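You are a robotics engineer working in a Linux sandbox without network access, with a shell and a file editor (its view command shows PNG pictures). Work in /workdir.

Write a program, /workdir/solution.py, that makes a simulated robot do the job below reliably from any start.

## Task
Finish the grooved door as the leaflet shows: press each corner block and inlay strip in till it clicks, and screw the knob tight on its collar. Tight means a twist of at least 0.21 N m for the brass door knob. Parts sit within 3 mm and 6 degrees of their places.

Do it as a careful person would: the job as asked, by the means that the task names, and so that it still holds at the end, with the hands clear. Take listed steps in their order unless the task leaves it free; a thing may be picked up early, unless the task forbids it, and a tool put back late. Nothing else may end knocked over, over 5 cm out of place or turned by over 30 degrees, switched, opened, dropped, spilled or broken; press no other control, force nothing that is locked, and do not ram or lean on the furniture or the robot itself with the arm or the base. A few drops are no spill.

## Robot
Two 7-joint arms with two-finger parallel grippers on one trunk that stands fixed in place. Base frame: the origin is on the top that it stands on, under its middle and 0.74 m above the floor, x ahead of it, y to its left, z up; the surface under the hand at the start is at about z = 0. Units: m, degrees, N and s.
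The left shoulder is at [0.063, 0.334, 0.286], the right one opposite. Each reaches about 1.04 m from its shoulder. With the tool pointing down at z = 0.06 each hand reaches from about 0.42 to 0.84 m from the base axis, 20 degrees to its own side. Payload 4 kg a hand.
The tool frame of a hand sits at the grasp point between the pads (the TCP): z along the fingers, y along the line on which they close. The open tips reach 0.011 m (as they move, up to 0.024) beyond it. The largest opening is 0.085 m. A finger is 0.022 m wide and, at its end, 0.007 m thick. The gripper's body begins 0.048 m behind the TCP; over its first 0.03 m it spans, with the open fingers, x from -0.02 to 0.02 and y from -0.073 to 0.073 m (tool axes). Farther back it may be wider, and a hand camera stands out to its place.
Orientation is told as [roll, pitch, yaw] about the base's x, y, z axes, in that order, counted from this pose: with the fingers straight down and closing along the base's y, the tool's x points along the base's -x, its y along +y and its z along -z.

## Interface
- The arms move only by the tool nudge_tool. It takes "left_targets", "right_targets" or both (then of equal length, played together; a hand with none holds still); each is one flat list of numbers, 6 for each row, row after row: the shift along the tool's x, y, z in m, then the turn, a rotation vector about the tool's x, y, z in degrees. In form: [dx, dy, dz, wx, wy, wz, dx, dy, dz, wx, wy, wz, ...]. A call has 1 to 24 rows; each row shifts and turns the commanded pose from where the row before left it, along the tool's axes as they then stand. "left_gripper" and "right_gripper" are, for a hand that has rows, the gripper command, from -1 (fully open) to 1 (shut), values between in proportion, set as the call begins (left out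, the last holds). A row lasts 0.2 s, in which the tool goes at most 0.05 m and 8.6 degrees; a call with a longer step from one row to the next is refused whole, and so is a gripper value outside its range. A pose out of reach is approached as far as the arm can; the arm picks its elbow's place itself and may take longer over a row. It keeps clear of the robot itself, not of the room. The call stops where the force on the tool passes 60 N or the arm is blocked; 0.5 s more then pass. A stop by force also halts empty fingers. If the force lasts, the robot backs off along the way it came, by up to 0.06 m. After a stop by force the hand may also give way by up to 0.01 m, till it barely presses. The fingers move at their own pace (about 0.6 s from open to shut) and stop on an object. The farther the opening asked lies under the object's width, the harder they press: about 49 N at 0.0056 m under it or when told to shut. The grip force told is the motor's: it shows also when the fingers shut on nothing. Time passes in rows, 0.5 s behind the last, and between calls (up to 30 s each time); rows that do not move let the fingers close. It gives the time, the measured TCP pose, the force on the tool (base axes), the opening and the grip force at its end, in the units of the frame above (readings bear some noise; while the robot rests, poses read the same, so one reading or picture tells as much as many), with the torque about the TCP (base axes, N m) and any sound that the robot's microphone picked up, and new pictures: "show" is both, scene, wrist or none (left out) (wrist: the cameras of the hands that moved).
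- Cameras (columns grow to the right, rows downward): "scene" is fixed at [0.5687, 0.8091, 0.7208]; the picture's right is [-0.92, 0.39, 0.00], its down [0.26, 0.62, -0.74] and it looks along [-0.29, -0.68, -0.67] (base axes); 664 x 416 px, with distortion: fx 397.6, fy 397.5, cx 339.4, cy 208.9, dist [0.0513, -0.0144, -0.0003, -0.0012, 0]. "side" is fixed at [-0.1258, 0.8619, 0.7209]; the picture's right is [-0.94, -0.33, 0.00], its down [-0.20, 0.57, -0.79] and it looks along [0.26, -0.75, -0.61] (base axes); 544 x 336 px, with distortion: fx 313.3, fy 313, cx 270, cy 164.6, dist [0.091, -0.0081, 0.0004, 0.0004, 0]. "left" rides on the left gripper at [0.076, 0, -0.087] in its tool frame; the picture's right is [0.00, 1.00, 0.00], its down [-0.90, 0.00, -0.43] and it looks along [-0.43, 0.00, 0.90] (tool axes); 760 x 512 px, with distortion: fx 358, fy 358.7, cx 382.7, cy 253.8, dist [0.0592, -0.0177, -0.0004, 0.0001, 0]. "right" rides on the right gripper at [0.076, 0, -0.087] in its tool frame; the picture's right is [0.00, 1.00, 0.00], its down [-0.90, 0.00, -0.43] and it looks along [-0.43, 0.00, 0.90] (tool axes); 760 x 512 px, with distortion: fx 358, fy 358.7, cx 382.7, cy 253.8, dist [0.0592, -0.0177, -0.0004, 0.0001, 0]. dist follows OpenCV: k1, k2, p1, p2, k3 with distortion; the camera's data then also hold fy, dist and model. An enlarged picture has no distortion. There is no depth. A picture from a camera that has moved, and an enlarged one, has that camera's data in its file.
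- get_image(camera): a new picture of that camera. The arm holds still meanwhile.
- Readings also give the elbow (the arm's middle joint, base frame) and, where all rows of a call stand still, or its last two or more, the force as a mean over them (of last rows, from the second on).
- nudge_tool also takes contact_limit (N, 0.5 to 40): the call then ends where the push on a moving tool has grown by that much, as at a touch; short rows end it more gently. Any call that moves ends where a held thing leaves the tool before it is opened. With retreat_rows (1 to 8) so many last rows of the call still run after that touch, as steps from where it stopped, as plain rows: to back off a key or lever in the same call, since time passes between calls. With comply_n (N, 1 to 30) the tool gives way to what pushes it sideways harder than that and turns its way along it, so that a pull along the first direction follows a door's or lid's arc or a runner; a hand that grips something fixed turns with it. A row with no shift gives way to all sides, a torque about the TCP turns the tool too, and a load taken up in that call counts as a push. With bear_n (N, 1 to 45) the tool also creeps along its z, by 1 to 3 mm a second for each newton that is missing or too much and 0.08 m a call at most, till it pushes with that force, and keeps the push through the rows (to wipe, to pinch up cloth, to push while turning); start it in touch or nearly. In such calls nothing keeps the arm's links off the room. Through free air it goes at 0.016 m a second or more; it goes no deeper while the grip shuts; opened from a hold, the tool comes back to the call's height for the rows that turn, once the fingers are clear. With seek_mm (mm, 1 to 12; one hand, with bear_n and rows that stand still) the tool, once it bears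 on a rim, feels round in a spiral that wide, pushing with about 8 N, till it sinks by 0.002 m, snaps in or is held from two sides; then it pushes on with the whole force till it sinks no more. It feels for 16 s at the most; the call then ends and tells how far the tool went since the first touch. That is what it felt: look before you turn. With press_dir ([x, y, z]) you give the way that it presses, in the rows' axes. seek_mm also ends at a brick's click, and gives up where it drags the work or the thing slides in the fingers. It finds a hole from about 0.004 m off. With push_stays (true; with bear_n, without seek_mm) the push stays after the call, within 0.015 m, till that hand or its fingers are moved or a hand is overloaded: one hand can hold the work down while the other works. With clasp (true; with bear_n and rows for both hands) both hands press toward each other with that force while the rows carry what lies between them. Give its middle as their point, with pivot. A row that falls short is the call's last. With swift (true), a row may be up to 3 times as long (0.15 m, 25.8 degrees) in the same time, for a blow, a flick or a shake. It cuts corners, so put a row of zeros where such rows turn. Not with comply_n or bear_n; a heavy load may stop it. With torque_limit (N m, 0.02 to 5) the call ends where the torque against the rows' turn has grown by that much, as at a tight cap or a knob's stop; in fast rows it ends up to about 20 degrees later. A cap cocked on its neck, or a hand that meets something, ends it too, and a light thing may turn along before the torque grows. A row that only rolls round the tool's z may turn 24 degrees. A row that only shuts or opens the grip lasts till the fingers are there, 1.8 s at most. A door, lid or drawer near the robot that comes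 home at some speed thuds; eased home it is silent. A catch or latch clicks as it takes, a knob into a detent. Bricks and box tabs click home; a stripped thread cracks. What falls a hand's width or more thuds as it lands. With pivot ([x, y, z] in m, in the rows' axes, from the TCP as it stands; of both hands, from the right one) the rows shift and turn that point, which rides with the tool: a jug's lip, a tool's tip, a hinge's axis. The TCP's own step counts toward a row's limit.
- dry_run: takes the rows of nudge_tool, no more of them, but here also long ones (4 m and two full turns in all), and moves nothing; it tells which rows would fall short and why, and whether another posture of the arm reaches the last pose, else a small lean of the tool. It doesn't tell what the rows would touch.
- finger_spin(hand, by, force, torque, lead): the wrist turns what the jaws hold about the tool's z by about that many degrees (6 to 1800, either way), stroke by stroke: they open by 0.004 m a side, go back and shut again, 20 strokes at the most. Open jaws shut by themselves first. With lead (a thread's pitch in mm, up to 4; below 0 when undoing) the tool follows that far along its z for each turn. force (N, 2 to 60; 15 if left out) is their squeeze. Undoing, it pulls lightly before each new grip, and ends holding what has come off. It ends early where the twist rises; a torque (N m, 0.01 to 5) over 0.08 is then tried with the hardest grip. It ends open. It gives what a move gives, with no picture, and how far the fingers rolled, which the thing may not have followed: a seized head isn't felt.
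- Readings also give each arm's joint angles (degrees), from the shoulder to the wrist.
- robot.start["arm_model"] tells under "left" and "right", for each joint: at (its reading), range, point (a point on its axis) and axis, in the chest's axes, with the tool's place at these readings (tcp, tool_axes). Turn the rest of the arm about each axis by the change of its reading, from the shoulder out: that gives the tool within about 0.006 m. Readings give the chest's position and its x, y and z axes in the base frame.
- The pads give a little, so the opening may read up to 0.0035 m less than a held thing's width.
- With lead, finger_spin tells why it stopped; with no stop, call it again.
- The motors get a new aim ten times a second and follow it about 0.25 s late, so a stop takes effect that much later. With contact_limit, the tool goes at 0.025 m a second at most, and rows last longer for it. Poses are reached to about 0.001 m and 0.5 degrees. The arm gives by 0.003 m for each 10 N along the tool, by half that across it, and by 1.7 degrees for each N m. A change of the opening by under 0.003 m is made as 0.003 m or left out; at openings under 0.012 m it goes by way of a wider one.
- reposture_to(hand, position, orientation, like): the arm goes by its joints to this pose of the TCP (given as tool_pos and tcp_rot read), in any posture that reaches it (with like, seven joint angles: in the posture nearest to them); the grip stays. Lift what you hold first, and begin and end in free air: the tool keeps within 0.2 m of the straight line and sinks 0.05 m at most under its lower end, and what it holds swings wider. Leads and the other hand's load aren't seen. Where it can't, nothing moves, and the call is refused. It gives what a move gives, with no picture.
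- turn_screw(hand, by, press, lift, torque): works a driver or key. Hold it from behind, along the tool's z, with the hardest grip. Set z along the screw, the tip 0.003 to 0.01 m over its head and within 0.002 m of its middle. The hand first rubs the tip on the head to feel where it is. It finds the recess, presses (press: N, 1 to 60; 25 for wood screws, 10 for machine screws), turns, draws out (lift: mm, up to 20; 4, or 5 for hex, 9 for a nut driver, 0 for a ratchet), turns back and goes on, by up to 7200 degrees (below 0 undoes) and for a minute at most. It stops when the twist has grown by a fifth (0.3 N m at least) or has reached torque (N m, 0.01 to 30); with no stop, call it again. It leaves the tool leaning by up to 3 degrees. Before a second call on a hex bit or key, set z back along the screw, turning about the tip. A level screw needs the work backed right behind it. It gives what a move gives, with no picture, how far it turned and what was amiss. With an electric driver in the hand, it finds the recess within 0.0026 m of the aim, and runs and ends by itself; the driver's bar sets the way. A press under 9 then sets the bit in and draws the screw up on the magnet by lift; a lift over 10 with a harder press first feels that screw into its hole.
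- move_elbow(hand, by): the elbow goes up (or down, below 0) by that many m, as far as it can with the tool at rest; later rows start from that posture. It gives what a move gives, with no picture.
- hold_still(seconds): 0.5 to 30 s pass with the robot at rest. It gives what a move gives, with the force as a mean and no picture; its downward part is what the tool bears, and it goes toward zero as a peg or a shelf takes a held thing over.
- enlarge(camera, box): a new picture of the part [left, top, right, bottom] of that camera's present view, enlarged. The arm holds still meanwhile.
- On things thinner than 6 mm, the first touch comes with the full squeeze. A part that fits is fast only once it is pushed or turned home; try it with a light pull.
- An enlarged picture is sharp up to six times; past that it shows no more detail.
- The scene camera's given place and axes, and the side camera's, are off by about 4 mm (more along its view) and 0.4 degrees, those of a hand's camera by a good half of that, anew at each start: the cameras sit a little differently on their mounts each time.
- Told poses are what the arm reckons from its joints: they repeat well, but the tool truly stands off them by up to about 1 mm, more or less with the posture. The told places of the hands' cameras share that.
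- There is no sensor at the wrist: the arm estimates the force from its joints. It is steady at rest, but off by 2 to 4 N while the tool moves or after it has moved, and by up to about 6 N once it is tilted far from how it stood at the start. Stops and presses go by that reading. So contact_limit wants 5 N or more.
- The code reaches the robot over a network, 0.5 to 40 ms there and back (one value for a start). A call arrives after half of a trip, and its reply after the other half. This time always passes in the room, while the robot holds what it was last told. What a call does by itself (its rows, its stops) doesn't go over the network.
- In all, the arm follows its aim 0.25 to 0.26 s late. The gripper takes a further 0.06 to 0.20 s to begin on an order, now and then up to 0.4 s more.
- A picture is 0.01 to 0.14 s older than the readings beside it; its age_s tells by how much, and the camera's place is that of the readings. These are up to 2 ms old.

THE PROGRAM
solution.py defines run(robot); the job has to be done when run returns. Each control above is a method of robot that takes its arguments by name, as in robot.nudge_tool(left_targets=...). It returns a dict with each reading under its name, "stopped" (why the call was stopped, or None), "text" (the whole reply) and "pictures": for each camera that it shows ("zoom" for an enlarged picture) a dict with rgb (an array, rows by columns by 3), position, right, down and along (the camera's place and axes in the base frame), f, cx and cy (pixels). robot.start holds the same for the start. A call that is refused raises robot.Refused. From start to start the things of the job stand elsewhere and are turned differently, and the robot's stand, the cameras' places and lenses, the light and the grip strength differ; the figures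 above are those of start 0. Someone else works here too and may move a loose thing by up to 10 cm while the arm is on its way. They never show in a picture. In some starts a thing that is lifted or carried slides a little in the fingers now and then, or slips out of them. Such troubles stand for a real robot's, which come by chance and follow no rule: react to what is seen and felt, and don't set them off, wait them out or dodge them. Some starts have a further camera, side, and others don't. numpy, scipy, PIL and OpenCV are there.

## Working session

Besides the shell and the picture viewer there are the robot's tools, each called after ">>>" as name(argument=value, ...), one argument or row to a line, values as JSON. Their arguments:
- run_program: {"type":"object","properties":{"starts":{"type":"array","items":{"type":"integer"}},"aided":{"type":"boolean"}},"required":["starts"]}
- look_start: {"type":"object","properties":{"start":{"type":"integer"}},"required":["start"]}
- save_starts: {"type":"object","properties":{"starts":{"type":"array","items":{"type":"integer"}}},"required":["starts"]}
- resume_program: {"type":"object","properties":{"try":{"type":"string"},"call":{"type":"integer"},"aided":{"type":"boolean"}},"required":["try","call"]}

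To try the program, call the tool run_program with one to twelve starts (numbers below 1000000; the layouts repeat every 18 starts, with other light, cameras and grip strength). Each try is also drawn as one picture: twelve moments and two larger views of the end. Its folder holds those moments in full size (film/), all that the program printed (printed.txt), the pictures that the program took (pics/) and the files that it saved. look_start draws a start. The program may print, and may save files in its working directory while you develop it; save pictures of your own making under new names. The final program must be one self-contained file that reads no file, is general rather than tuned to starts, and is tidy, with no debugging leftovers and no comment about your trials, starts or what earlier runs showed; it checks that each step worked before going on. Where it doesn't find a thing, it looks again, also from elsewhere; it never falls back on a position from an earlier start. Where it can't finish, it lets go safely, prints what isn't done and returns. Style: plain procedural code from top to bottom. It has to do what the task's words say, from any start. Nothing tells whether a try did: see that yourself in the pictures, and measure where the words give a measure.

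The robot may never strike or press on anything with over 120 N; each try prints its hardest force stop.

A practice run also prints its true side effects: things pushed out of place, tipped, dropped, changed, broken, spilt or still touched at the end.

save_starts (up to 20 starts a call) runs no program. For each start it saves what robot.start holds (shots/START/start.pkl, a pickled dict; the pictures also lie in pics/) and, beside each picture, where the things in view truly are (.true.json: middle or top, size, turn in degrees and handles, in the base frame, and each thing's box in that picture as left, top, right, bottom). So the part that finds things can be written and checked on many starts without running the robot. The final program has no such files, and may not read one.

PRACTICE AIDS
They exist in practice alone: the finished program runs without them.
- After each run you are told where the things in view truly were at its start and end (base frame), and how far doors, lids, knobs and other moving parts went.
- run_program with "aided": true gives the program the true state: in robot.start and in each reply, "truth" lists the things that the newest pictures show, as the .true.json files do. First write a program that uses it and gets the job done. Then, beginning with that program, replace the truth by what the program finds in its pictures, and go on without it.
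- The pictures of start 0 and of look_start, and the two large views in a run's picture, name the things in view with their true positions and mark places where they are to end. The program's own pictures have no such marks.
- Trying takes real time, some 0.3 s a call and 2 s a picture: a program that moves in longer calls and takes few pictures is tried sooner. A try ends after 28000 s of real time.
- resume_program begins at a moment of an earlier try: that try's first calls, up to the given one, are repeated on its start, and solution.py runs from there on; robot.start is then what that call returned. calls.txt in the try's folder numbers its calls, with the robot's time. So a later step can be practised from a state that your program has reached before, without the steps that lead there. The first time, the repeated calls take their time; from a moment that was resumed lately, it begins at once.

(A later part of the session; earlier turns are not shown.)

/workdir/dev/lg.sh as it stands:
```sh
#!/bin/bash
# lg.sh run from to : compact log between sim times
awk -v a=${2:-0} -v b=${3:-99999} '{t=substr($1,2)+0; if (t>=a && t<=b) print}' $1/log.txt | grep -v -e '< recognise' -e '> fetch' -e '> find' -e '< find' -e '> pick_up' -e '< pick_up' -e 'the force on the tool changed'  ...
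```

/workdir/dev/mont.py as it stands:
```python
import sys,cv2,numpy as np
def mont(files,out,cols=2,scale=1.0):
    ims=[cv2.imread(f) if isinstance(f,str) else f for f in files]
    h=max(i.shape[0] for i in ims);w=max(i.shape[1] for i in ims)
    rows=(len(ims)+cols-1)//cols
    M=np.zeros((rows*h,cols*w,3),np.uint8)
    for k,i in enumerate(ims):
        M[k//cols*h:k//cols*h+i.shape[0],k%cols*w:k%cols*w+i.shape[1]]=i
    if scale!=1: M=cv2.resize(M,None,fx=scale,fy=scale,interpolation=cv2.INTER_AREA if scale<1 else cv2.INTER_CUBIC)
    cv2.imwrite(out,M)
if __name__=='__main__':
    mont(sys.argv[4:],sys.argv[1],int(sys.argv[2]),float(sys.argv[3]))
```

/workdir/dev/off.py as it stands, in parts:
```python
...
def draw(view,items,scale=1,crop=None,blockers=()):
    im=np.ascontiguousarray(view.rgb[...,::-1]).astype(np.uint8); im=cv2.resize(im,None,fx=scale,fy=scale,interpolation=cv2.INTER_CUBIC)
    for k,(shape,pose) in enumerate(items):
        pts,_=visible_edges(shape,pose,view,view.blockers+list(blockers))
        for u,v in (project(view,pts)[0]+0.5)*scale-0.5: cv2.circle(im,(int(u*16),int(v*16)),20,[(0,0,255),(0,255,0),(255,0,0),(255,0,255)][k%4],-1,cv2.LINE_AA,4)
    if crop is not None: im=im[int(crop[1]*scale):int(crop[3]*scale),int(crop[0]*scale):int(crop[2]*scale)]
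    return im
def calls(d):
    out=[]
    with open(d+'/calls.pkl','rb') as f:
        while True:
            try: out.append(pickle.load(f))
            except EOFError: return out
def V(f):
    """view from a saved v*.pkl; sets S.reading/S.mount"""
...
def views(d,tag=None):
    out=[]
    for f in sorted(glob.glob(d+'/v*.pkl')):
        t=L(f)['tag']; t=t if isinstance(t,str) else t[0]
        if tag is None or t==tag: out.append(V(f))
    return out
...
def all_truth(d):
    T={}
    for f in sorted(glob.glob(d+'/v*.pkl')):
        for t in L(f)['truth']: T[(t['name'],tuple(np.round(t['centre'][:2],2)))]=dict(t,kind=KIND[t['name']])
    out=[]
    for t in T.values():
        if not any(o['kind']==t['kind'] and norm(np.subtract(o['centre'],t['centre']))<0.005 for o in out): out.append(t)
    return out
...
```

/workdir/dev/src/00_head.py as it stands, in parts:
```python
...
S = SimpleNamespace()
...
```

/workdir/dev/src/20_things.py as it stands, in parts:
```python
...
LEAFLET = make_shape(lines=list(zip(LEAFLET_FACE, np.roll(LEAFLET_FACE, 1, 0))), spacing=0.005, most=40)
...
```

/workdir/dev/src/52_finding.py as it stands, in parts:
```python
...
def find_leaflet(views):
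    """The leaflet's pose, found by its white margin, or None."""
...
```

View /workdir/runs/012_start38/film.png

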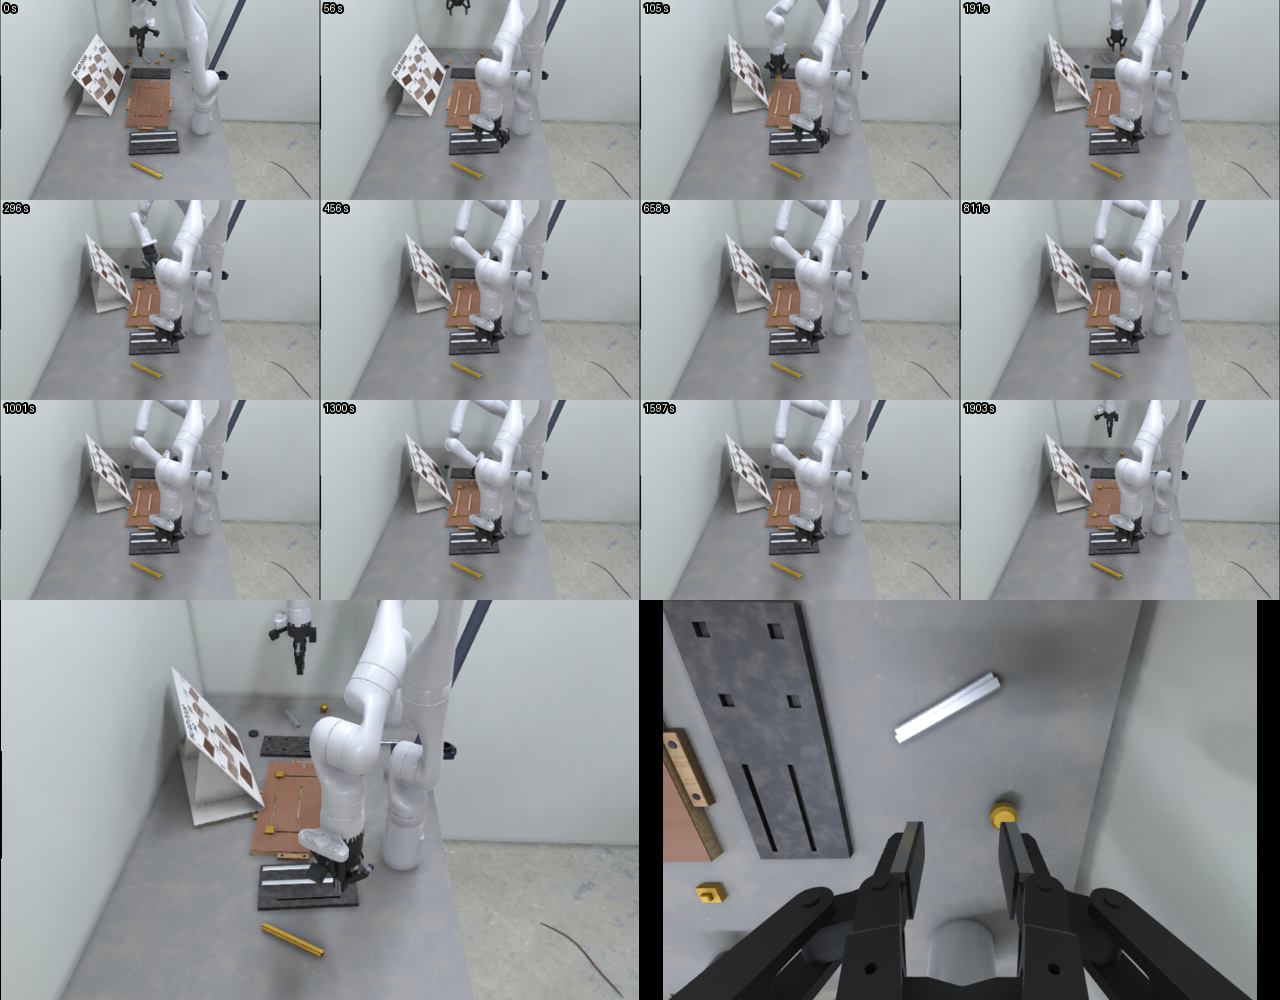

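```bash
cd /workdir; cat dev/off.py; cat > dev/t5.py <<'E'
exec(open('/workdir/dev/off.py').read())
cs = calls('runs/012_start38')
for i,(n,k,o) in enumerate(cs[25:35],26):
    print(i,n,{a:(np.round(b,3).tolist() if isinstance(b,list) and len(b)<13 else (len(b)//6 if isinstance(b,list) else b)) for a,b in k.items()}, o.get('right_tool_pos'), o.get('right_tcp_rot'), o.get('right_force'), o.get('right_joint angles'))
E
python3 dev/t5.py; ls runs/012_start38/film runs/012_start38/pics | head -60
```

```text
"""offline helpers: load the source parts and saved pictures"""
import glob,pickle,json,os,sys,time
for f in sorted(glob.glob('/workdir/dev/src/*.py')): exec(compile(open(f).read(),f,'exec'),globals())
np.set_printoptions(precision=4,suppress=True,linewidth=170)
sys.path.insert(0,'/workdir/dev')
from mont import mont
def L(f): return pickle.load(open(f,'rb'))
if 'tool_pose' not in globals():
    def tool_pose(h):
        T=shift(*S.reading[h+'_tool_pos']); T[:3,:3]=Rotation.from_euler('xyz',S.reading[h+'_tcp_rot'],degrees=True).as_matrix()@np.diag([-1.,1,-1]); return T
    def opening_of(h): return S.reading[h+'_grip_width']
S.mount={h:CAMERA_MOUNT for h in HANDS}; S.done=0; S.ruled_out=[]; S.random=np.random.default_rng(0)
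def draw(view,items,scale=1,crop=None,blockers=()):
    im=np.ascontiguousarray(view.rgb[...,::-1]).astype(np.uint8); im=cv2.resize(im,None,fx=scale,fy=scale,interpolation=cv2.INTER_CUBIC)
    for k,(shape,pose) in enumerate(items):
        pts,_=visible_edges(shape,pose,view,view.blockers+list(blockers))
        for u,v in (project(view,pts)[0]+0.5)*scale-0.5: cv2.circle(im,(int(u*16),int(v*16)),20,[(0,0,255),(0,255,0),(255,0,0),(255,0,255)][k%4],-1,cv2.LINE_AA,4)
    if crop is not None: im=im[int(crop[1]*scale):int(crop[3]*scale),int(crop[0]*scale):int(crop[2]*scale)]
    return im
def calls(d):
    out=[]
    with open(d+'/calls.pkl','rb') as f:
        while True:
            try: out.append(pickle.load(f))
            except EOFError: return out
def V(f):
    """view from a saved v*.pkl; sets S.reading/S.mount"""
    d=L(f); p=dict(d['picture']); p['rgb']=cv2.imdecode(p['rgb'],1)[...,::-1]
    S.reading=d['reading']
    for k,x in d['S'].items():
        if x is not None: setattr(S,k,x)
    if d['S'].get('seated') is not None: S.done=len(d['S']['seated'])
    v=make_view(p,d['hand']); v.tag=d['tag']; v.truth=d['truth']; v.reading=d['reading']; v.file=f
    return v
def views(d,tag=None):
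    out=[]
    for f in sorted(glob.glob(d+'/v*.pkl')):
        t=L(f)['tag']; t=t if isinstance(t,str) else t[0]
        if tag is None or t==tag: out.append(V(f))
    return out
SURVEYS=sorted(glob.glob('/workdir/runs/00[678]_start*'),key=lambda d:int(d.split('start')[-1]))
KIND={'corner block':'block','long inlay strip':'long strip','short inlay strip':'short strip','brass inlay strip':'brass strip','knob collar':'collar','brass door knob':'knob','leaflet':'leaflet','grooved laminate door':'door','short strip board':'short board','long strip board':'long board'}
def all_truth(d):
    T={}
    for f in sorted(glob.glob(d+'/v*.pkl')):
        for t in L(f)['truth']: T[(t['name'],tuple(np.round(t['centre'][:2],2)))]=dict(t,kind=KIND[t['name']])
    out=[]
    for t in T.values():
        if not any(o['kind']==t['kind'] and norm(np.subtract(o['centre'],t['centre']))<0.005 for o in out): out.append(t)
    return out
cv2.setNumThreads(1)
26 get_image {'camera': 'right'} None None None None
27 nudge_tool {'right_targets': 10} [0.6079, -0.1842, 0.1022] [-0.7, 19.9, -145.1] [-2.1, -2.6, 3.1] [20.7, 37.7, 16.4, 99.7, -38.8, 31.4, 57.2]
28 enlarge {'camera': 'right', 'box': [275, 239, 493, 386]} None None None None
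29 nudge_tool {'right_targets': [0.0, 0.0, 0.0, 0.0, 0.0, 0.0], 'right_gripper': 0.107981220657277} [0.6018, -0.1804, 0.1047] [-0.9, 19.7, -144.7] [-15.2, -0.8, 10.3] [21.2, 37.0, 16.4, 100.4, -38.5, 31.6, 57.1]
30 nudge_tool {'right_targets': [0.0, 0.0, 0.0, 0.0, 0.0, 0.0], 'right_gripper': 0.107981220657277} [0.6016, -0.1803, 0.1044] [-0.9, 19.7, -144.7] [-15.2, -0.6, 10.1] [21.2, 37.0, 16.4, 100.4, -38.5, 31.6, 57.0]
31 nudge_tool {'right_targets': 8} [0.5911, -0.1917, 0.0881] [-1.9, 4.0, 173.2] [-38.1, -1.2, 33.0] [36.1, 46.5, 38.0, 88.3, -35.2, 52.8, 6.3]
32 nudge_tool {'right_targets': [0.003, 0.0, 0.012, -1.779, -4.087, 2.003]} [0.5887, -0.192, 0.0879] [-2.2, 3.9, 172.1] [-3.7, -1.6, 1.1] [36.1, 46.1, 37.8, 89.1, -35.2, 52.3, 5.4]
33 hold_still {'seconds': 1} [0.5883, -0.1924, 0.0878] [-1.8, 2.3, 171.6] [-3.5, -1.4, 2.3] [35.7, 47.0, 38.0, 87.1, -34.7, 55.1, 4.2]
34 reposture_to {'hand': 'right', 'position': [0.521, -0.238, 0.122], 'orientation': [-5.693, 0.341, 129.724], 'like': [25.856, 31.906, 23.875, 103.681, -22.315, 43.825, -40.235]} [0.5212, -0.2378, 0.1215] [-5.6, 0.3, 129.8] [0.1, -2.5, -1.1] [25.6, 32.0, 23.6, 103.5, -22.1, 43.9, -40.4]
35 reposture_to {'hand': 'right', 'position': [0.312, -0.272, 0.116], 'orientation': [0.0, 0.0, 95.0], 'like': [12.778, 13.409, 0.0, 135.738, 0.0, 30.853, -97.778]} [0.3124, -0.2713, 0.1155] [0.0, 0.0, 95.1] [-0.1, -1.1, -2.3] [14.6, 13.4, 2.1, 135.8, -0.9, 30.8, -96.6]
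runs/012_start38/film:
00_0s.png
01_56s.png
02_105s.png
03_191s.png
04_296s.png
05_456s.png
06_658s.png
07_811s.png
08_1001s.png
09_1300s.png
10_1597s.png
11_1903s.png

runs/012_start38/pics:
000_left.json
000_left.png
000_right.json
000_right.png
000_scene.json
000_scene.png
000_side.json
000_side.png
001_left.json
001_left.png
002_right.json
002_right.png
010_left.json
010_left.png
012_left.json
012_left.png
018_left.json
018_left.png
020_left.json
020_left.png
027_right.json
027_right.png
031_right.json
031_right.png
034_right.json
034_right.png
037_zoom.json
037_zoom.png
047_zoom.json
047_zoom.png
051_zoom.json
051_zoom.png
055_zoom.json
055_zoom.png
057_zoom.json
057_zoom.png
070_zoom.json
070_zoom.png
072_zoom.json
072_zoom.png
073_right.json
073_right.png
079_zoom.json
079_zoom.png
080_right.json
```

```bash
cd /workdir; cat > dev/t5.py <<'E'
exec(open('/workdir/dev/off.py').read())
d='runs/012_start38'
vs=views(d,'survey')
print([v.file[-8:] for v in vs])
v=V(d+'/v016.pkl')
print(S.leaflet, S.door)
lf=find_leaflet(vs); print(lf)
for t in all_truth(d):
    if t['kind']=='leaflet': print(t)
ims=[draw(x,[(LEAFLET,lf)]) for x in vs]+[draw(v,[(LEAFLET,lf)])]
for i,im in enumerate(ims): cv2.imwrite('/tmp/a%d.png'%i,im)
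mont('dev/m.png',3,0.6,['/tmp/a%d.png'%i for i in range(len(ims))])
E
cat dev/mont.py; python3 dev/t5.py
```

```text
import sys,cv2,numpy as np
def mont(files,out,cols=2,scale=1.0):
    ims=[cv2.imread(f) if isinstance(f,str) else f for f in files]
    h=max(i.shape[0] for i in ims);w=max(i.shape[1] for i in ims)
    rows=(len(ims)+cols-1)//cols
    M=np.zeros((rows*h,cols*w,3),np.uint8)
    for k,i in enumerate(ims):
        M[k//cols*h:k//cols*h+i.shape[0],k%cols*w:k%cols*w+i.shape[1]]=i
    if scale!=1: M=cv2.resize(M,None,fx=scale,fy=scale,interpolation=cv2.INTER_AREA if scale<1 else cv2.INTER_CUBIC)
    cv2.imwrite(out,M)
if __name__=='__main__':
    mont(sys.argv[4:],sys.argv[1],int(sys.argv[2]),float(sys.argv[3]))
['v009.pkl', 'v010.pkl', 'v011.pkl', 'v012.pkl', 'v013.pkl', 'v014.pkl', 'v015.pkl']
[array([[-0.0002, -1.    ,  0.    , -0.0881],
       [-0.8664,  0.0002,  0.4993,  0.3855],
       [-1.    ,  0.0002,  0.    ,  0.4466],
       [-0.    , -0.    , -1.    , -0.    ],
       [ 0.0002,  1.    , -0.    , -0.3319],
       [ 0.    ,  0.    ,  1.    , -0.265 ],
       [ 0.9909, -0.0002,  0.1346, -0.6358]])] [[ 1.     -0.0008  0.      0.3308]
 [ 0.0008  1.      0.      0.1507]
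 [-0.     -0.      1.     -0.    ]
 [ 0.      0.      0.      1.    ]]
[[ 1.      0.0002  0.      0.4466]
 [-0.0002  1.      0.      0.1218]
 [-0.     -0.      1.     -0.    ]
 [ 0.      0.      0.      1.    ]]
{'name': 'leaflet', 'centre': [0.615, 0.052, 0.133], 'size': [0.42, 0.193, 0.265], 'yaw': -92.0, 'tilt': 0, 'foot_top_z': [0.0, 0.265], 'kind': 'leaflet'}
{'name': 'leaflet', 'centre': [0.632, 0.058, 0.133], 'size': [0.42, 0.193, 0.265], 'yaw': -88.0, 'tilt': 0, 'foot_top_z': [0.0, 0.265], 'kind': 'leaflet'}
{'name': 'leaflet', 'centre': [0.596, 0.022, 0.139], 'size': [0.42, 0.193, 0.265], 'yaw': -73.0, 'tilt': 2, 'foot_top_z': [0.0, 0.277], 'kind': 'leaflet'}
{'name': 'leaflet', 'centre': [0.592, 0.019, 0.142], 'size': [0.42, 0.193, 0.265], 'yaw': -69.0, 'tilt': 3, 'foot_top_z': [0.0, 0.284], 'kind': 'leaflet'}[ WARN:0@1.591] global loadsave.cpp:275 findDecoder imread_('d'): can't open/read file: check file path/integrity
[ WARN:0@1.591] global loadsave.cpp:275 findDecoder imread_('e'): can't open/read file: check file path/integrity
[ WARN:0@1.591] global loadsave.cpp:275 findDecoder imread_('v'): can't open/read file: check file path/integrity
[ WARN:0@1.591] global loadsave.cpp:275 findDecoder imread_('m'): can't open/read file: check file path/integrity
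[ WARN:0@1.591] global loadsave.cpp:275 findDecoder imread_('p'): can't open/read file: check file path/integrity
[ WARN:0@1.591] global loadsave.cpp:275 findDecoder imread_('n'): can't open/read file: check file path/integrity
[ WARN:0@1.591] global loadsave.cpp:275 findDecoder imread_('g'): can't open/read file: check file path/integrity
Traceback (most recent call last):
  File "/workdir/dev/t5.py", line 12, in <module>
    mont('dev/m.png',3,0.6,['/tmp/a%d.png'%i for i in range(len(ims))])
    ~~~~^^^^^^^^^^^^^^^^^^^^^^^^^^^^^^^^^^^^^^^^^^^^^^^^^^^^^^^^^^^^^^^
  File "/workdir/dev/mont.py", line 4, in mont
    h=max(i.shape[0] for i in ims);w=max(i.shape[1] for i in ims)
  File "/workdir/dev/mont.py", line 4, in <genexpr>
    h=max(i.shape[0] for i in ims);w=max(i.shape[1] for i in ims)
          ^^^^^^^
AttributeError: 'NoneType' object has no attribute 'shape'
```

```bash
cd /workdir; python3 dev/mont.py dev/m.png 3 0.6 /tmp/a[0-7].png
```

```text
(no output)
```

View /workdir/dev/m.png

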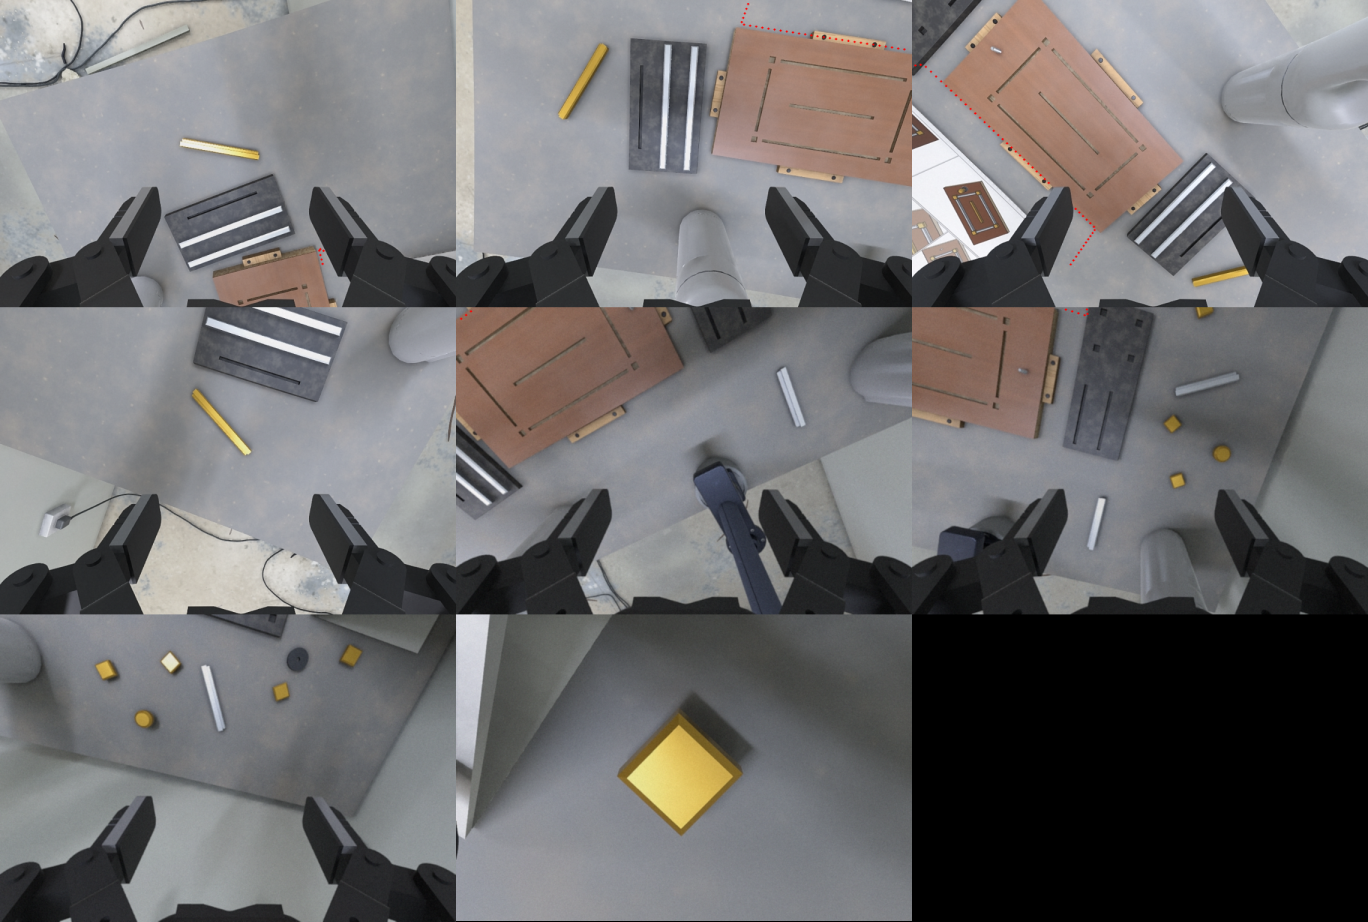

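```bash
cd /workdir; ls shots | head -30; W=190 dev/lg.sh runs/012_start41 660 800 | grep -v take_posture | cut -c1-170 | head -90
```

```text
0
1
10
11
12
13
14
15
16
17
2
3
4
5
6
7
8
9
[662 #510] < close_on -> None P([329.5 -10.5 64.8]|[179.8 0.1 90.3]) F[1.3, -2.4, 1.7] w0.0299 
[668 #511] nudge {'torque_limit': 0.33} P([329.7 -9.8 63.9]|[180. 0.1 -90. ]) F[-0.7, 0.5, -2.3] w0.0299 T [-0.16, -0.14, 0.05]
[677 #516] < close_on -> None P([329.4 -9.6 65.1]|[-179.9 -0.2 89.8]) F[-1.9, -0.2, 2.8] w0.0299 
[682 #517] nudge {'torque_limit': 0.33} P([329.5 -10.4 64.5]|[180. -0.1 -90. ]) F[-1.2, -0.4, 2.0] w0.0299 T [-0.15, -0.23, 0.05]
[691 #522] < close_on -> None P([329.5 -10.4 64.5]|[180. 0. 90.1]) F[-1.7, -1.0, 1.0] w0.0299 
[697 #523] nudge {'torque_limit': 0.33} P([329.6 -10. 64. ]|[-180. 0. -90.1]) F[0.5, 0.2, 1.2] w0.0299 T [-0.04, -0.07, 0.11]
[707 #528] < close_on -> None P([329.6 -10.3 64.8]|[180. -0.1 90.1]) F[-1.0, -0.7, -0.5] w0.0299 
[714 #529] nudge {'torque_limit': 0.33} P([329.8 -10. 64.3]|[180. 0. -90.]) F[0.2, -0.6, 0.7] w0.0299 T [0.05, -0.2, -0.13]
[724 #534] < close_on -> None P([329.6 -10.2 64.2]|[-180. 0. 90.]) F[0.1, -0.4, 0.8] w0.0299 
[730 #535] nudge {'torque_limit': 0.33} P([329.7 -10.1 63.5]|[180. 0.1 -89.9]) F[0.4, -0.1, -2.1] w0.0299 T [-0.07, -0.06, -0.02]
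[740 #540] < close_on -> None P([329.5 -9.8 65.6]|[-179.9 0.1 90. ]) F[0.3, -0.3, 0.6] w0.0299 
[745 #541] nudge {'torque_limit': 0.33} P([329.6 -10.3 65.1]|[-179.9 0.1 -89.7]) F[0.6, -0.4, 1.7] w0.0299 T [-0.11, 0.11, 0.06]
[754 #546] < close_on -> None P([329.5 -10. 65. ]|[179.9 0.2 90. ]) F[-1.9, -0.1, 1.3] w0.0299 
[755 #547] ! nudge_tool: ['stopped in row 3 (right hand): the torque grew by the amount asked
[755 #547] nudge {'torque_limit': 0.33} P([329.6 -10. 64.9]|[180. 0.2 83. ]) F[-0.3, -1.0, 1.1] w0.0297 T [-0.29, 0.33, -0.12]
[758 #550] < close_on -> None P([329.6 -10. 65. ]|[-179.9 0.2 83.1]) F[0.3, -0.1, 0.3] w0.0297 
[759 #551] ! nudge_tool: ['stopped in row 3 (right hand): the torque grew by the amount asked
[759 #551] nudge {'torque_limit': 0.33} P([329.6 -10.1 64.9]|[-179.9 0.2 81.3]) F[0.3, -0.2, -0.6] w0.0297 T [-0.07, 0.41, -0.14]
[762 #554] < close_on -> None P([329.7 -10.1 64.9]|[-179.7 0.2 81.6]) F[0.4, -0.3, 0.0] w0.0297 
[763 #555] ! nudge_tool: ['stopped in row 3 (right hand): the torque grew by the amount asked
[763 #555] nudge {'torque_limit': 0.33} P([329.2 -10.1 65. ]|[180. -0.2 78.5]) F[-2.0, -0.1, 0.0] w0.0293 T [-0.17, -0.5, 0.17]
[765 #558] < see_door -> P([329.5 149.4 -0.5]|[-0.1 0.1 -0. ]) share 0.81 n 179 v103 
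[765 #559] < see_on_stud -> [2] [ 0.3292 -0.0101 0.0264] 0.7 share 0.94 n 98 v104 
[768 #560] END seated 11 cpu 34
```

```bash
cd /workdir; W=210 dev/lg.sh runs/012_start40 520 600 | grep -v take_posture | head -40; echo; W=210 dev/lg.sh runs/012_start57 0 1100 | grep -n -e TROUBLE | head
```

```text
[520 #350] < see_load -> P([329.5 -69.9 24.9]|[-0.4 -0.2 0.4]) grip change [-0. -0.1 0.11 -0.37 -0.03 -0.01] share 0.88 n 86 v80 
[520 #351] < see_door -> P([328.2 49.9 -0.9]|[-0.1 -0.1 0.3]) share 0.84 n 126 v81 
[520 #351] < aim -> P([318. -70.7 44.3]|[-178.6 0.2 0.1]) to go [-0.64 0.64 13.59 0.31 -0.03 0.06] 
[525 #356] < feel_towards -> 0.0024 P([318.2 -70.7 45.5]|[-178.4 0.5 0. ]) F[-1.9, 0.2, 7.0] w0.0119 
[527 #358] > press_home
[532 #361] < feel_towards -> 0.0039 P([328.3 -70. 52.6]|[179.8 -0.1 0.3]) F[-0.4, -1.6, 0.6] w0.0 
[533 #362] ! nudge_tool: ['heard: snap']
[533 #362] nudge {'bear_n': 25} P([328.5 -70.6 51.2]|[-179.9 0.1 0.4]) F[-5.3, 6.0, 24.7] w0.0 T [0.33, -0.04, -0.1]
[535 #364] > fit_part short strip P([ 0. 120. 12.]|[0. 0. 0.])
[544 #367] < examine -> True {short strip P([ 296. -379.3 6.4]|[-90.7 0.2 151. ]) } v82 
[544 #367] < plan_grasp -> {hand=right joints=[ 17. 28. 45. 137. -43. 30. -145.] cost=6.6258 gap=0.0558 load={short strip grip=P([43.5 8. 19.9]|[90. -0. 0.])} opening=0.0300} 
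[553 #375] < feel_towards -> 0.0006 P([ 329. -408.3 27. ]|[179.3 0.2 150.7]) F[-0.3, -0.9, 0.1] w0.0308 
[555 #377] < close_on -> None P([ 329. -408.3 27.1]|[179.3 0.3 150.7]) F[0.0, -1.4, 0.6] w0.0159 
[557 #380] < see_load -> P([ 294.6 -379.6 64.7]|[-90.7 0.7 150.7]) grip change [ 0.94 -0.17 0.01 0.14 0.26 0.21] share 0.77 n 63 v84 
[557 #380] < plan_handover -> {giving={hand=right joints=[ 77. 26. 0. 97. 25. 39. -144.] cost=0.2750 gap=0.0786} taking={hand=left joints=[ -14. 46. -15. 91. -27. 97. -122.] cost=0.6952 gap=0.0279} load={short 
[557 #380] > hand_over
[560 #382] ! nudge_tool: ['stopped in row 7 (right hand): the held thing left the tool
[560 #382] X hand_over TROUBLE the right hand was stopped: stopped in row 7 (right hand): the held thing left the tool
[560 #382] > back_off
[562 #383] > fit_part short strip P([ 0. 120. 12.]|[0. 0. 0.])
[562 #383] > search_near [ 0.4388 -0.2668 0.1232]
[570 #390] < examine -> True {short strip P([ 372.9 -312.4 3.6]|[-65.6 -0.3 2.6]) } v87 
[570 #390] < plan_grasp -> None 
[570 #390] > shove
[570 #390] < plan_grasp -> None 
[570 #390] < plan_grasp -> None 
[570 #390] < plan_grasp -> None 
[570 #390] X shove TROUBLE the short strip can be neither gripped nor pushed
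[570 #390] > back_off
[575 #391] > fit_part short strip P([ 0. 120. 12.]|[0. 0. 0.])
[576 #393] < examine -> True {short strip P([ 373.1 -312.4 3.4]|[-65.3 -0.6 2.6]) } v88 
[576 #393] < plan_grasp -> None 
[576 #393] > shove
[576 #393] < plan_grasp -> None 
[576 #393] < plan_grasp -> None 
[576 #393] < plan_grasp -> None 
[576 #393] X shove TROUBLE the short strip can be neither gripped nor pushed
[576 #393] > back_off
[582 #394] > fit_part short strip P([ 0. 120. 12.]|[0. 0. 0.])
[583 #396] < examine -> True {short strip P([ 373.4 -312.4 3.4]|[-65.3 -0.1 2.8]) } v89 

70:[271 #170] X fit_part TROUBLE the right hand was stopped: stopped in row 6 (right hand): the held thing left the tool
98:[332 #226] X pick_up TROUBLE the fingers met something on the way to the long strip
126:[393 #278] X pick_up TROUBLE the fingers met something on the way to the long strip
136:[417 #297] X hand_over TROUBLE no clear way for the left arm
```

View /workdir/runs/012_start40/film.png

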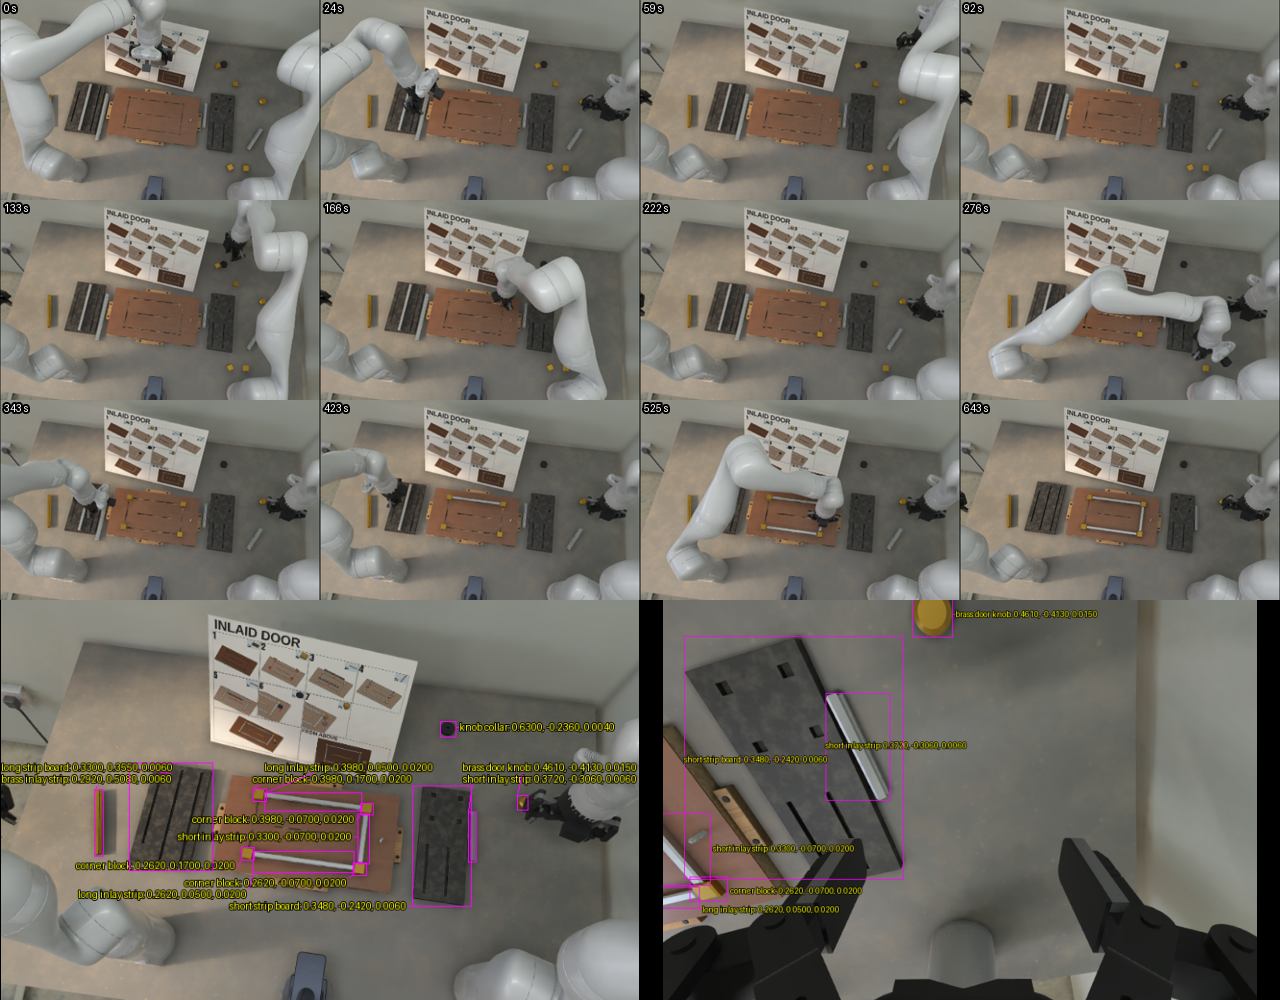

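```bash
cd /workdir; W=230 dev/lg.sh runs/012_start57 255 470 | grep -v -e take_posture -e see_door -e '< aim' | head -64
```

```text
[256 #155] < examine -> True {block P([ 289.2 -418. -0. ]|[ 0.1 -0. 41.4]) } v46 
[256 #155] < plan_grasp -> {hand=right joints=[-29. 28. 0. 126. -8. 41. -13.] cost=2.4418 gap=0.0614 load={block grip=P([ 2.6 -0. 34.3]|[165. -0. -90.])} opening=0.0380} 
[265 #164] < feel_towards -> 0.0001 P([ 293.4 -422.9 33.7]|[-179.9 15.1 -49. ]) F[-0.2, -0.8, 2.4] w0.038 
[267 #166] < close_on -> None P([ 293.5 -422.8 33.8]|[179.6 15. -49.1]) F[0.1, -1.9, 3.0] w0.0239 
[270 #169] < see_load -> P([ 289. -418.3 57. ]|[ 0.1 0. 41.3]) grip change [ 0.13 -0.05 0.17 0.13 -0.41 -0.05] share 0.94 n 86 v48 
[271 #170] ! nudge_tool: ['stopped in row 6 (right hand): the held thing left the tool
[271 #170] X fit_part TROUBLE the right hand was stopped: stopped in row 6 (right hand): the held thing left the tool
[271 #170] > back_off
[273 #171] > fit_part block P([-68. 120. 12.]|[0. 0. 0.])
[273 #171] > search_near [ 0.4129 -0.3186 0.1178]
[280 #178] < examine -> True {block P([ 377.7 -368.8 0. ]|[ 0.1 0. 67.7]) } v51 
[280 #178] < plan_grasp -> {hand=right joints=[-30. 29. -30. 127. 28. 31. 46.] cost=1.7810 gap=0.0616 load={block grip=P([ 0. -0. 31.6]|[180. 0. 0.])} opening=0.0380} 
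[289 #185] < feel_towards -> 0.0008 P([ 378.5 -368.8 31.6]|[180. -0.4 68. ]) F[-1.2, -1.0, 1.9] w0.0376 
[291 #187] < close_on -> None P([ 378.6 -368.8 31.7]|[179.9 -0.4 68. ]) F[-0.7, -0.9, 2.1] w0.0239 
[293 #190] < see_load -> P([ 377.6 -368.9 57.7]|[ 0.4 -0.2 68.2]) grip change [ 0.22 -0.59 -0.05 0.35 -0.19 0.47] share 0.87 n 102 v53 
[297 #191] > insert
[297 #192] < see_load -> P([212.8 120. 85.7]|[ 0.1 0.3 179.9]) grip change [ 0.07 -0.01 0.2 -0.08 0.16 -0.03] share 0.87 n 102 v54 
[301 #198] < see_load -> P([211.9 120. 21.9]|[ 0.3 -0. 179.8]) grip change [ 0.09 0.03 0.03 0.12 -0.18 -0. ] share 0.88 n 102 v56 
[304 #204] < see_load -> P([212.7 120.7 22.1]|[ 0. 0.3 -179.7]) grip change [-0.01 0.01 0.02 0.05 0.08 -0.02] share 0.88 n 102 v58 
[309 #210] < feel_towards -> 0.0031 P([211.8 120. 44.8]|[ 179.5 -0.1 -179.8]) F[0.4, -3.0, 9.9] w0.0239 
[312 #212] > press_home
[317 #215] < feel_towards -> 0.0044 P([212. 119.3 53.1]|[-179.8 0.2 -179.8]) F[-0.4, -1.4, 1.9] w0.0 
[318 #216] ! nudge_tool: ['heard: snap']
[318 #216] nudge {'bear_n': 25} P([212.4 119. 51.9]|[-179.9 0.3 -179.7]) F[-0.2, -6.7, 23.7] w0.0 T [-0.17, 0.14, 0.13]
[320 #218] > fit_part long strip P([68. 0. 12.]|[ 0. 0. 90.])
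[324 #220] < examine -> True {long strip P([132. 223. 6.]|[90.7 -0.1 1.1]) } v60 
[324 #220] < plan_grasp -> {hand=right joints=[ 82. 46. 0. 83. 0. 50. -80.] cost=8.8164 gap=0.0246 load={long strip grip=P([-7.6 -8. 19.9]|[-90. 0. 0.])} opening=0.0300} 
[332 #226] < feel_towards -> 0.0090 P([140.1 215.3 34.9]|[-178.4 -0.3 1.2]) F[-0.3, 0.4, 2.8] w0.03 
[332 #226] X pick_up TROUBLE the fingers met something on the way to the long strip
[332 #226] > back_off
[335 #228] > fit_part long strip P([68. 0. 12.]|[ 0. 0. 90.])
[338 #230] < examine -> True {long strip P([262.6 299.4 8. ]|[1. 0.5 0.5]) } v62 
[338 #230] < plan_grasp -> {hand=right joints=[ 70. 60. 0. 48. -1. 71. -69.] cost=2.2236 gap=0.0692 load={long strip grip=P([-21.2 -0. 32. ]|[180. 0. 0.])} opening=0.0260} 
[348 #239] < feel_towards -> 0.0004 P([284.2 298.6 39.4]|[-178.8 0.4 0.5]) F[-0.1, -0.2, -0.7] w0.026 
[350 #241] < close_on -> None P([284.2 298.6 39.3]|[-178.8 0.4 0.5]) F[-0.1, -0.1, -0.6] w0.012 
[352 #244] < see_load -> P([263.3 299.2 64.7]|[1.7 0.2 0.7]) grip change [-0.1 0.29 0.09 0.55 -0.23 -0.02] share 0.87 n 47 v64 
[356 #245] > insert
[356 #246] < see_load -> P([348.2 0.5 86.3]|[ -0.4 -1. -89.2]) grip change [ 0.22 -0.08 -1.14 -0.25 -0.95 0.01] share 0.83 n 49 v65 
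[360 #251] < see_load -> P([349. 0.4 27.3]|[ 0.1 0.7 -89.9]) grip change [-0.16 0.07 1.33 0.08 0.71 -0.04] share 0.88 n 47 v66 
[363 #256] < see_load -> P([348.2 0.9 24.9]|[ 0.4 -1.2 -90. ]) grip change [ 0.11 0.03 -0.45 0.13 -0.6 -0. ] share 0.87 n 47 v67 
[368 #261] < feel_towards -> 0.0042 P([348.5 -21.1 46.2]|[179.9 0.6 -90. ]) F[-2.4, -2.2, 10.8] w0.012 
[371 #263] > press_home
[376 #266] < feel_towards -> 0.0044 P([348.1 0.2 53.1]|[179.9 0. -90. ]) F[0.3, -1.0, 1.6] w0.0 
[377 #267] nudge {'bear_n': 25} P([348.1 0.3 52.7]|[179.8 0.1 -90.1]) F[-4.3, -5.6, 25.1] w0.0 T [-0.05, 0.06, 0.25]
[379 #268] ! nudge_tool: ['heard: snap']
[379 #268] nudge {'bear_n': 35} P([347.7 -0.1 52. ]|[179.8 0.1 -90.1]) F[-7.7, -7.8, 36.5] w0.0 T [-0.17, 0.07, 0.18]
[381 #270] > fit_part long strip P([-68. 0. 12.]|[ 0. 0. 90.])
[386 #272] < examine -> True {long strip P([132.2 222.9 6. ]|[90. -0.3 1.2]) } v68 
[386 #272] < plan_grasp -> {hand=right joints=[ 82. 46. 0. 82. 0. 51. -81.] cost=8.7936 gap=0.0237 load={long strip grip=P([-7.6 -8. 19.9]|[-90. 0. 0.])} opening=0.0300} 
[393 #278] < feel_towards -> 0.0089 P([139.5 217. 35.2]|[-179.4 -0.7 1. ]) F[-0.2, -0.1, 1.4] w0.03 
[393 #278] X pick_up TROUBLE the fingers met something on the way to the long strip
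[393 #278] > back_off
[396 #280] > fit_part long strip P([-68. 0. 12.]|[ 0. 0. 90.])
[399 #282] < examine -> True {long strip P([132.2 223.1 6. ]|[90.1 -0.2 1.2]) } v70 
[399 #282] < plan_grasp -> {hand=right joints=[ 76. 48. 0. 80. -17. 57. -65.] cost=9.3180 gap=0.0110 load={long strip grip=P([33.7 -8. 13.7]|[-90. 15. 0.])} opening=0.0300} 
[407 #290] < feel_towards -> 0.0010 P([103.7 215.4 28.5]|[-179.6 14.9 0.9]) F[1.0, -1.4, 2.4] w0.03 
[409 #292] < close_on -> None P([103.6 215.3 28.5]|[-179.3 14.5 1. ]) F[0.4, -2.7, 0.8] w0.016 
[411 #295] < see_load -> P([134. 223.8 62.4]|[90.6 0.4 0.7]) grip change [ 1.5 -0.04 -0.67 0.04 -0.35 -1.01] share 0.64 n 62 v72 
[411 #295] < plan_handover -> {giving={hand=right joints=[ 34. 34. 0. 103. -28. 70. -103.] cost=0.1744 gap=0.0768} taking={hand=left joints=[ 95. 47. -15. 95. 59. 86. -59.] cost=0.7014 gap=0.0284} load={long strip grip=P([-42.4 -0
[411 #295] > hand_over
[417 #297] X hand_over TROUBLE no clear way for the left arm
[417 #297] > back_off
[423 #298] > fit_part long strip P([-68. 0. 12.]|[ 0. 0. 90.])
[423 #299] < see_load -> P([257.8 -60.5 127.5]|[ 56.2 2. -81.7]) grip change [ 2.84 -1.39 0.18 -1.05 -0.13 -2.6 ] share 0.81 n 54 v73 
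```

```bash
cd /workdir; W=200 dev/lg.sh runs/012_start43 0 4000 | grep -e TROUBLE -e '> fit_part' -e survey -e search_near | cut -c1-150 | head -90
```

```text
[0 #2] > survey
[47 #23] < survey -> None P([ 231.2 -248.7 -0. ]|[ 0. -0. -0.]) boards 2 knob[ 0.039 -0.506] block[ 0.365 -0.71 ] block[ 0.073 -0.576] block[ 0.357 -0
[47 #23] > fit_part block P([ 68. -120. 12.]|[0. 0. 0.])
[93 #58] > fit_part block P([ -68. -120. 12.]|[0. 0. 0.])
[97 #60] > search_near [ 0.0727 -0.5761 0.008 ]
[138 #99] > fit_part block P([ 68. 120. 12.]|[0. 0. 0.])
[145 #104] X pick_up TROUBLE the block is no longer where it was
[146 #105] > fit_part block P([ 68. 120. 12.]|[0. 0. 0.])
[184 #143] > fit_part block P([-68. 120. 12.]|[0. 0. 0.])
[190 #146] > search_near [ 0.3585 -0.6528 0.0081]
[232 #185] > fit_part long strip P([68. 0. 12.]|[ 0. 0. 90.])
[276 #220] > fit_part long strip P([-68. 0. 12.]|[ 0. 0. 90.])
[303 #237] X pick_up TROUBLE the right hand was stopped: stopped in row 2 (right hand): the held thing left the tool
[305 #238] > fit_part long strip P([-68. 0. 12.]|[ 0. 0. 90.])
[305 #238] > search_near [0.2521 0.17 0.0833]
[347 #263] X hand_over TROUBLE no clear way for the left arm
[353 #264] > fit_part long strip P([-68. 0. 12.]|[ 0. 0. 90.])
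[415 #312] > fit_part short strip P([ 0. -120. 12.]|[0. 0. 0.])
[481 #369] > fit_part short strip P([ 0. 120. 12.]|[0. 0. 0.])
[566 #430] > fit_part brass strip P([ 0. 0. 12.]|[ 0. 0. 90.])
[605 #466] > fit_part collar P([ 0. -160. 18.]|[0. 0. 0.])
[629 #485] X fit_part TROUBLE the right hand was stopped: stopped in row 5 (right hand): the held thing left the tool
[631 #486] > fit_part collar P([ 0. -160. 18.]|[0. 0. 0.])
[631 #486] > search_near [ 0.247 -0.4936 0.1063]
[642 #494] > search_near [ 0.0473 -0.5078 0.004 ]
[647 #498] > survey
[843 #578] < survey -> None P([ 231.3 -250.1 -0. ]|[-0. -0. -0.1]) boards 2 knob[ 0.038 -0.505] collar[ 0.371 -0.503] (cpu 31.8)
[860 #581] > search_near [ 0.3709 -0.5033 0.016 ]
[863 #585] > survey
[970 #634] < survey -> None P([ 230. -250.3 -0. ]|[-0. 0. 0.1]) boards 2 knob[ 0.039 -0.506] collar[0.35 0.097] (cpu 16.5)
[981 #636] > search_near [0.3499 0.0973 0.016 ]
[999 #643] > survey
[1188 #723] < survey -> None P([ 234.1 -250.2 -0. ]|[ 0. 0. -0.1]) boards 2 knob[ 0.039 -0.506] collar[ 0.342 -0.019] (cpu 29.9)
[1207 #726] > search_near [ 0.3423 -0.0191 0.016 ]
[1231 #737] > search_near [0.3426 0.0924 0.016 ]
[1236 #741] > survey
[1270 #760] < survey -> None P([ 229.6 -249.4 -0. ]|[0. 0. 0.]) boards 2 knob[ 0.037 -0.507] collar[ 0.361 -0.504] (cpu 5.3)
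[1277 #762] X fit_part TROUBLE no collar was found
[1279 #763] > fit_part collar P([ 0. -160. 18.]|[0. 0. 0.])
[1279 #763] > search_near [ 0.3612 -0.5044 0.016 ]
[1282 #767] > survey
[1464 #847] < survey -> None P([ 230.3 -250.2 -0. ]|[0. 0. 0.2]) boards 2 knob[ 0.039 -0.506] collar[ 0.131 -0.584] (cpu 30.7)
[1482 #850] > search_near [ 0.1306 -0.5843 0.004 ]
[1485 #854] > survey
[1654 #924] < survey -> None P([ 229.9 -249.7 -0. ]|[ 0. -0. 0.1]) boards 2 knob[ 0.038 -0.506] collar[ 0.127 -0.584] (cpu 28.6)
[1670 #927] > search_near [ 0.1267 -0.5842 0.016 ]
[1674 #931] > survey
[1837 #1001] < survey -> None P([ 230.7 -250.1 -0. ]|[ 0. 0. -0.]) boards 2 knob[ 0.038 -0.505] collar[ 0.359 -0.589] (cpu 25.4)
[1858 #1005] > search_near [ 0.3588 -0.5888 0.016 ]
[1863 #1009] > survey
[2029 #1087] < survey -> None P([ 230.9 -250. -0. ]|[ 0. -0. -0.1]) boards 2 knob[ 0.038 -0.506] collar[ 0.361 -0.588] (cpu 30.5)
[2048 #1090] > search_near [ 0.3613 -0.5881 0.016 ]
[2053 #1094] > survey
[2256 #1177] < survey -> None P([ 231. -250.4 -0. ]|[-0. -0. 0.1]) boards 2 knob[ 0.038 -0.506] collar[ 0.135 -0.498] (cpu 36.0)
[2283 #1181] > search_near [ 0.1354 -0.4984 0.016 ]
[2288 #1185] > survey
[2468 #1266] < survey -> None P([ 231.6 -250.7 -0. ]|[-0. -0. 0.]) boards 2 knob[ 0.039 -0.506] collar[ 0.144 -0.012] (cpu 28.3)
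[2482 #1268] X fit_part TROUBLE no collar was found
[2484 #1269] > fit_part collar P([ 0. -160. 18.]|[0. 0. 0.])
[2484 #1269] > search_near [ 0.1439 -0.0123 0.016 ]
[2488 #1273] > survey
[2690 #1355] < survey -> None P([ 231.4 -249.8 -0. ]|[-0. -0. -0.1]) boards 2 knob[ 0.038 -0.506] collar[ 0.224 -0.5 ] (cpu 34.6)
[2710 #1360] X pick_up TROUBLE the collar is no longer where it was
[2712 #1361] > fit_part collar P([ 0. -160. 18.]|[0. 0. 0.])
[2717 #1363] > search_near [ 0.2312 -0.504 0.0294]
[2722 #1368] > survey
[2909 #1445] < survey -> None P([ 230.9 -250.2 -0. ]|[-0. -0. -0.]) boards 2 knob[ 0.039 -0.505] (cpu 33.8)
[2909 #1445] X fit_part TROUBLE no collar was found
[2924 #1446] > fit_part collar P([ 0. -160. 18.]|[0. 0. 0.])
[2924 #1446] > survey
[3055 #1501] < survey -> None P([ 230.7 -250.2 -0. ]|[-0. -0. 0.]) boards 2 knob[ 0.039 -0.505] collar[0.345 0.092] (cpu 20.2)
[3067 #1503] > search_near [0.3448 0.0922 0.016 ]
[3073 #1507] > survey
[3275 #1585] < survey -> None P([ 230.6 -249.5 -0. ]|[-0. -0. -0.]) boards 2 knob[ 0.038 -0.505] collar[ 0.244 -0.548] (cpu 31.3)
[3317 #1615] > fit_part knob P([ 0. -160. 26.]|[0. 0. 0.])
```

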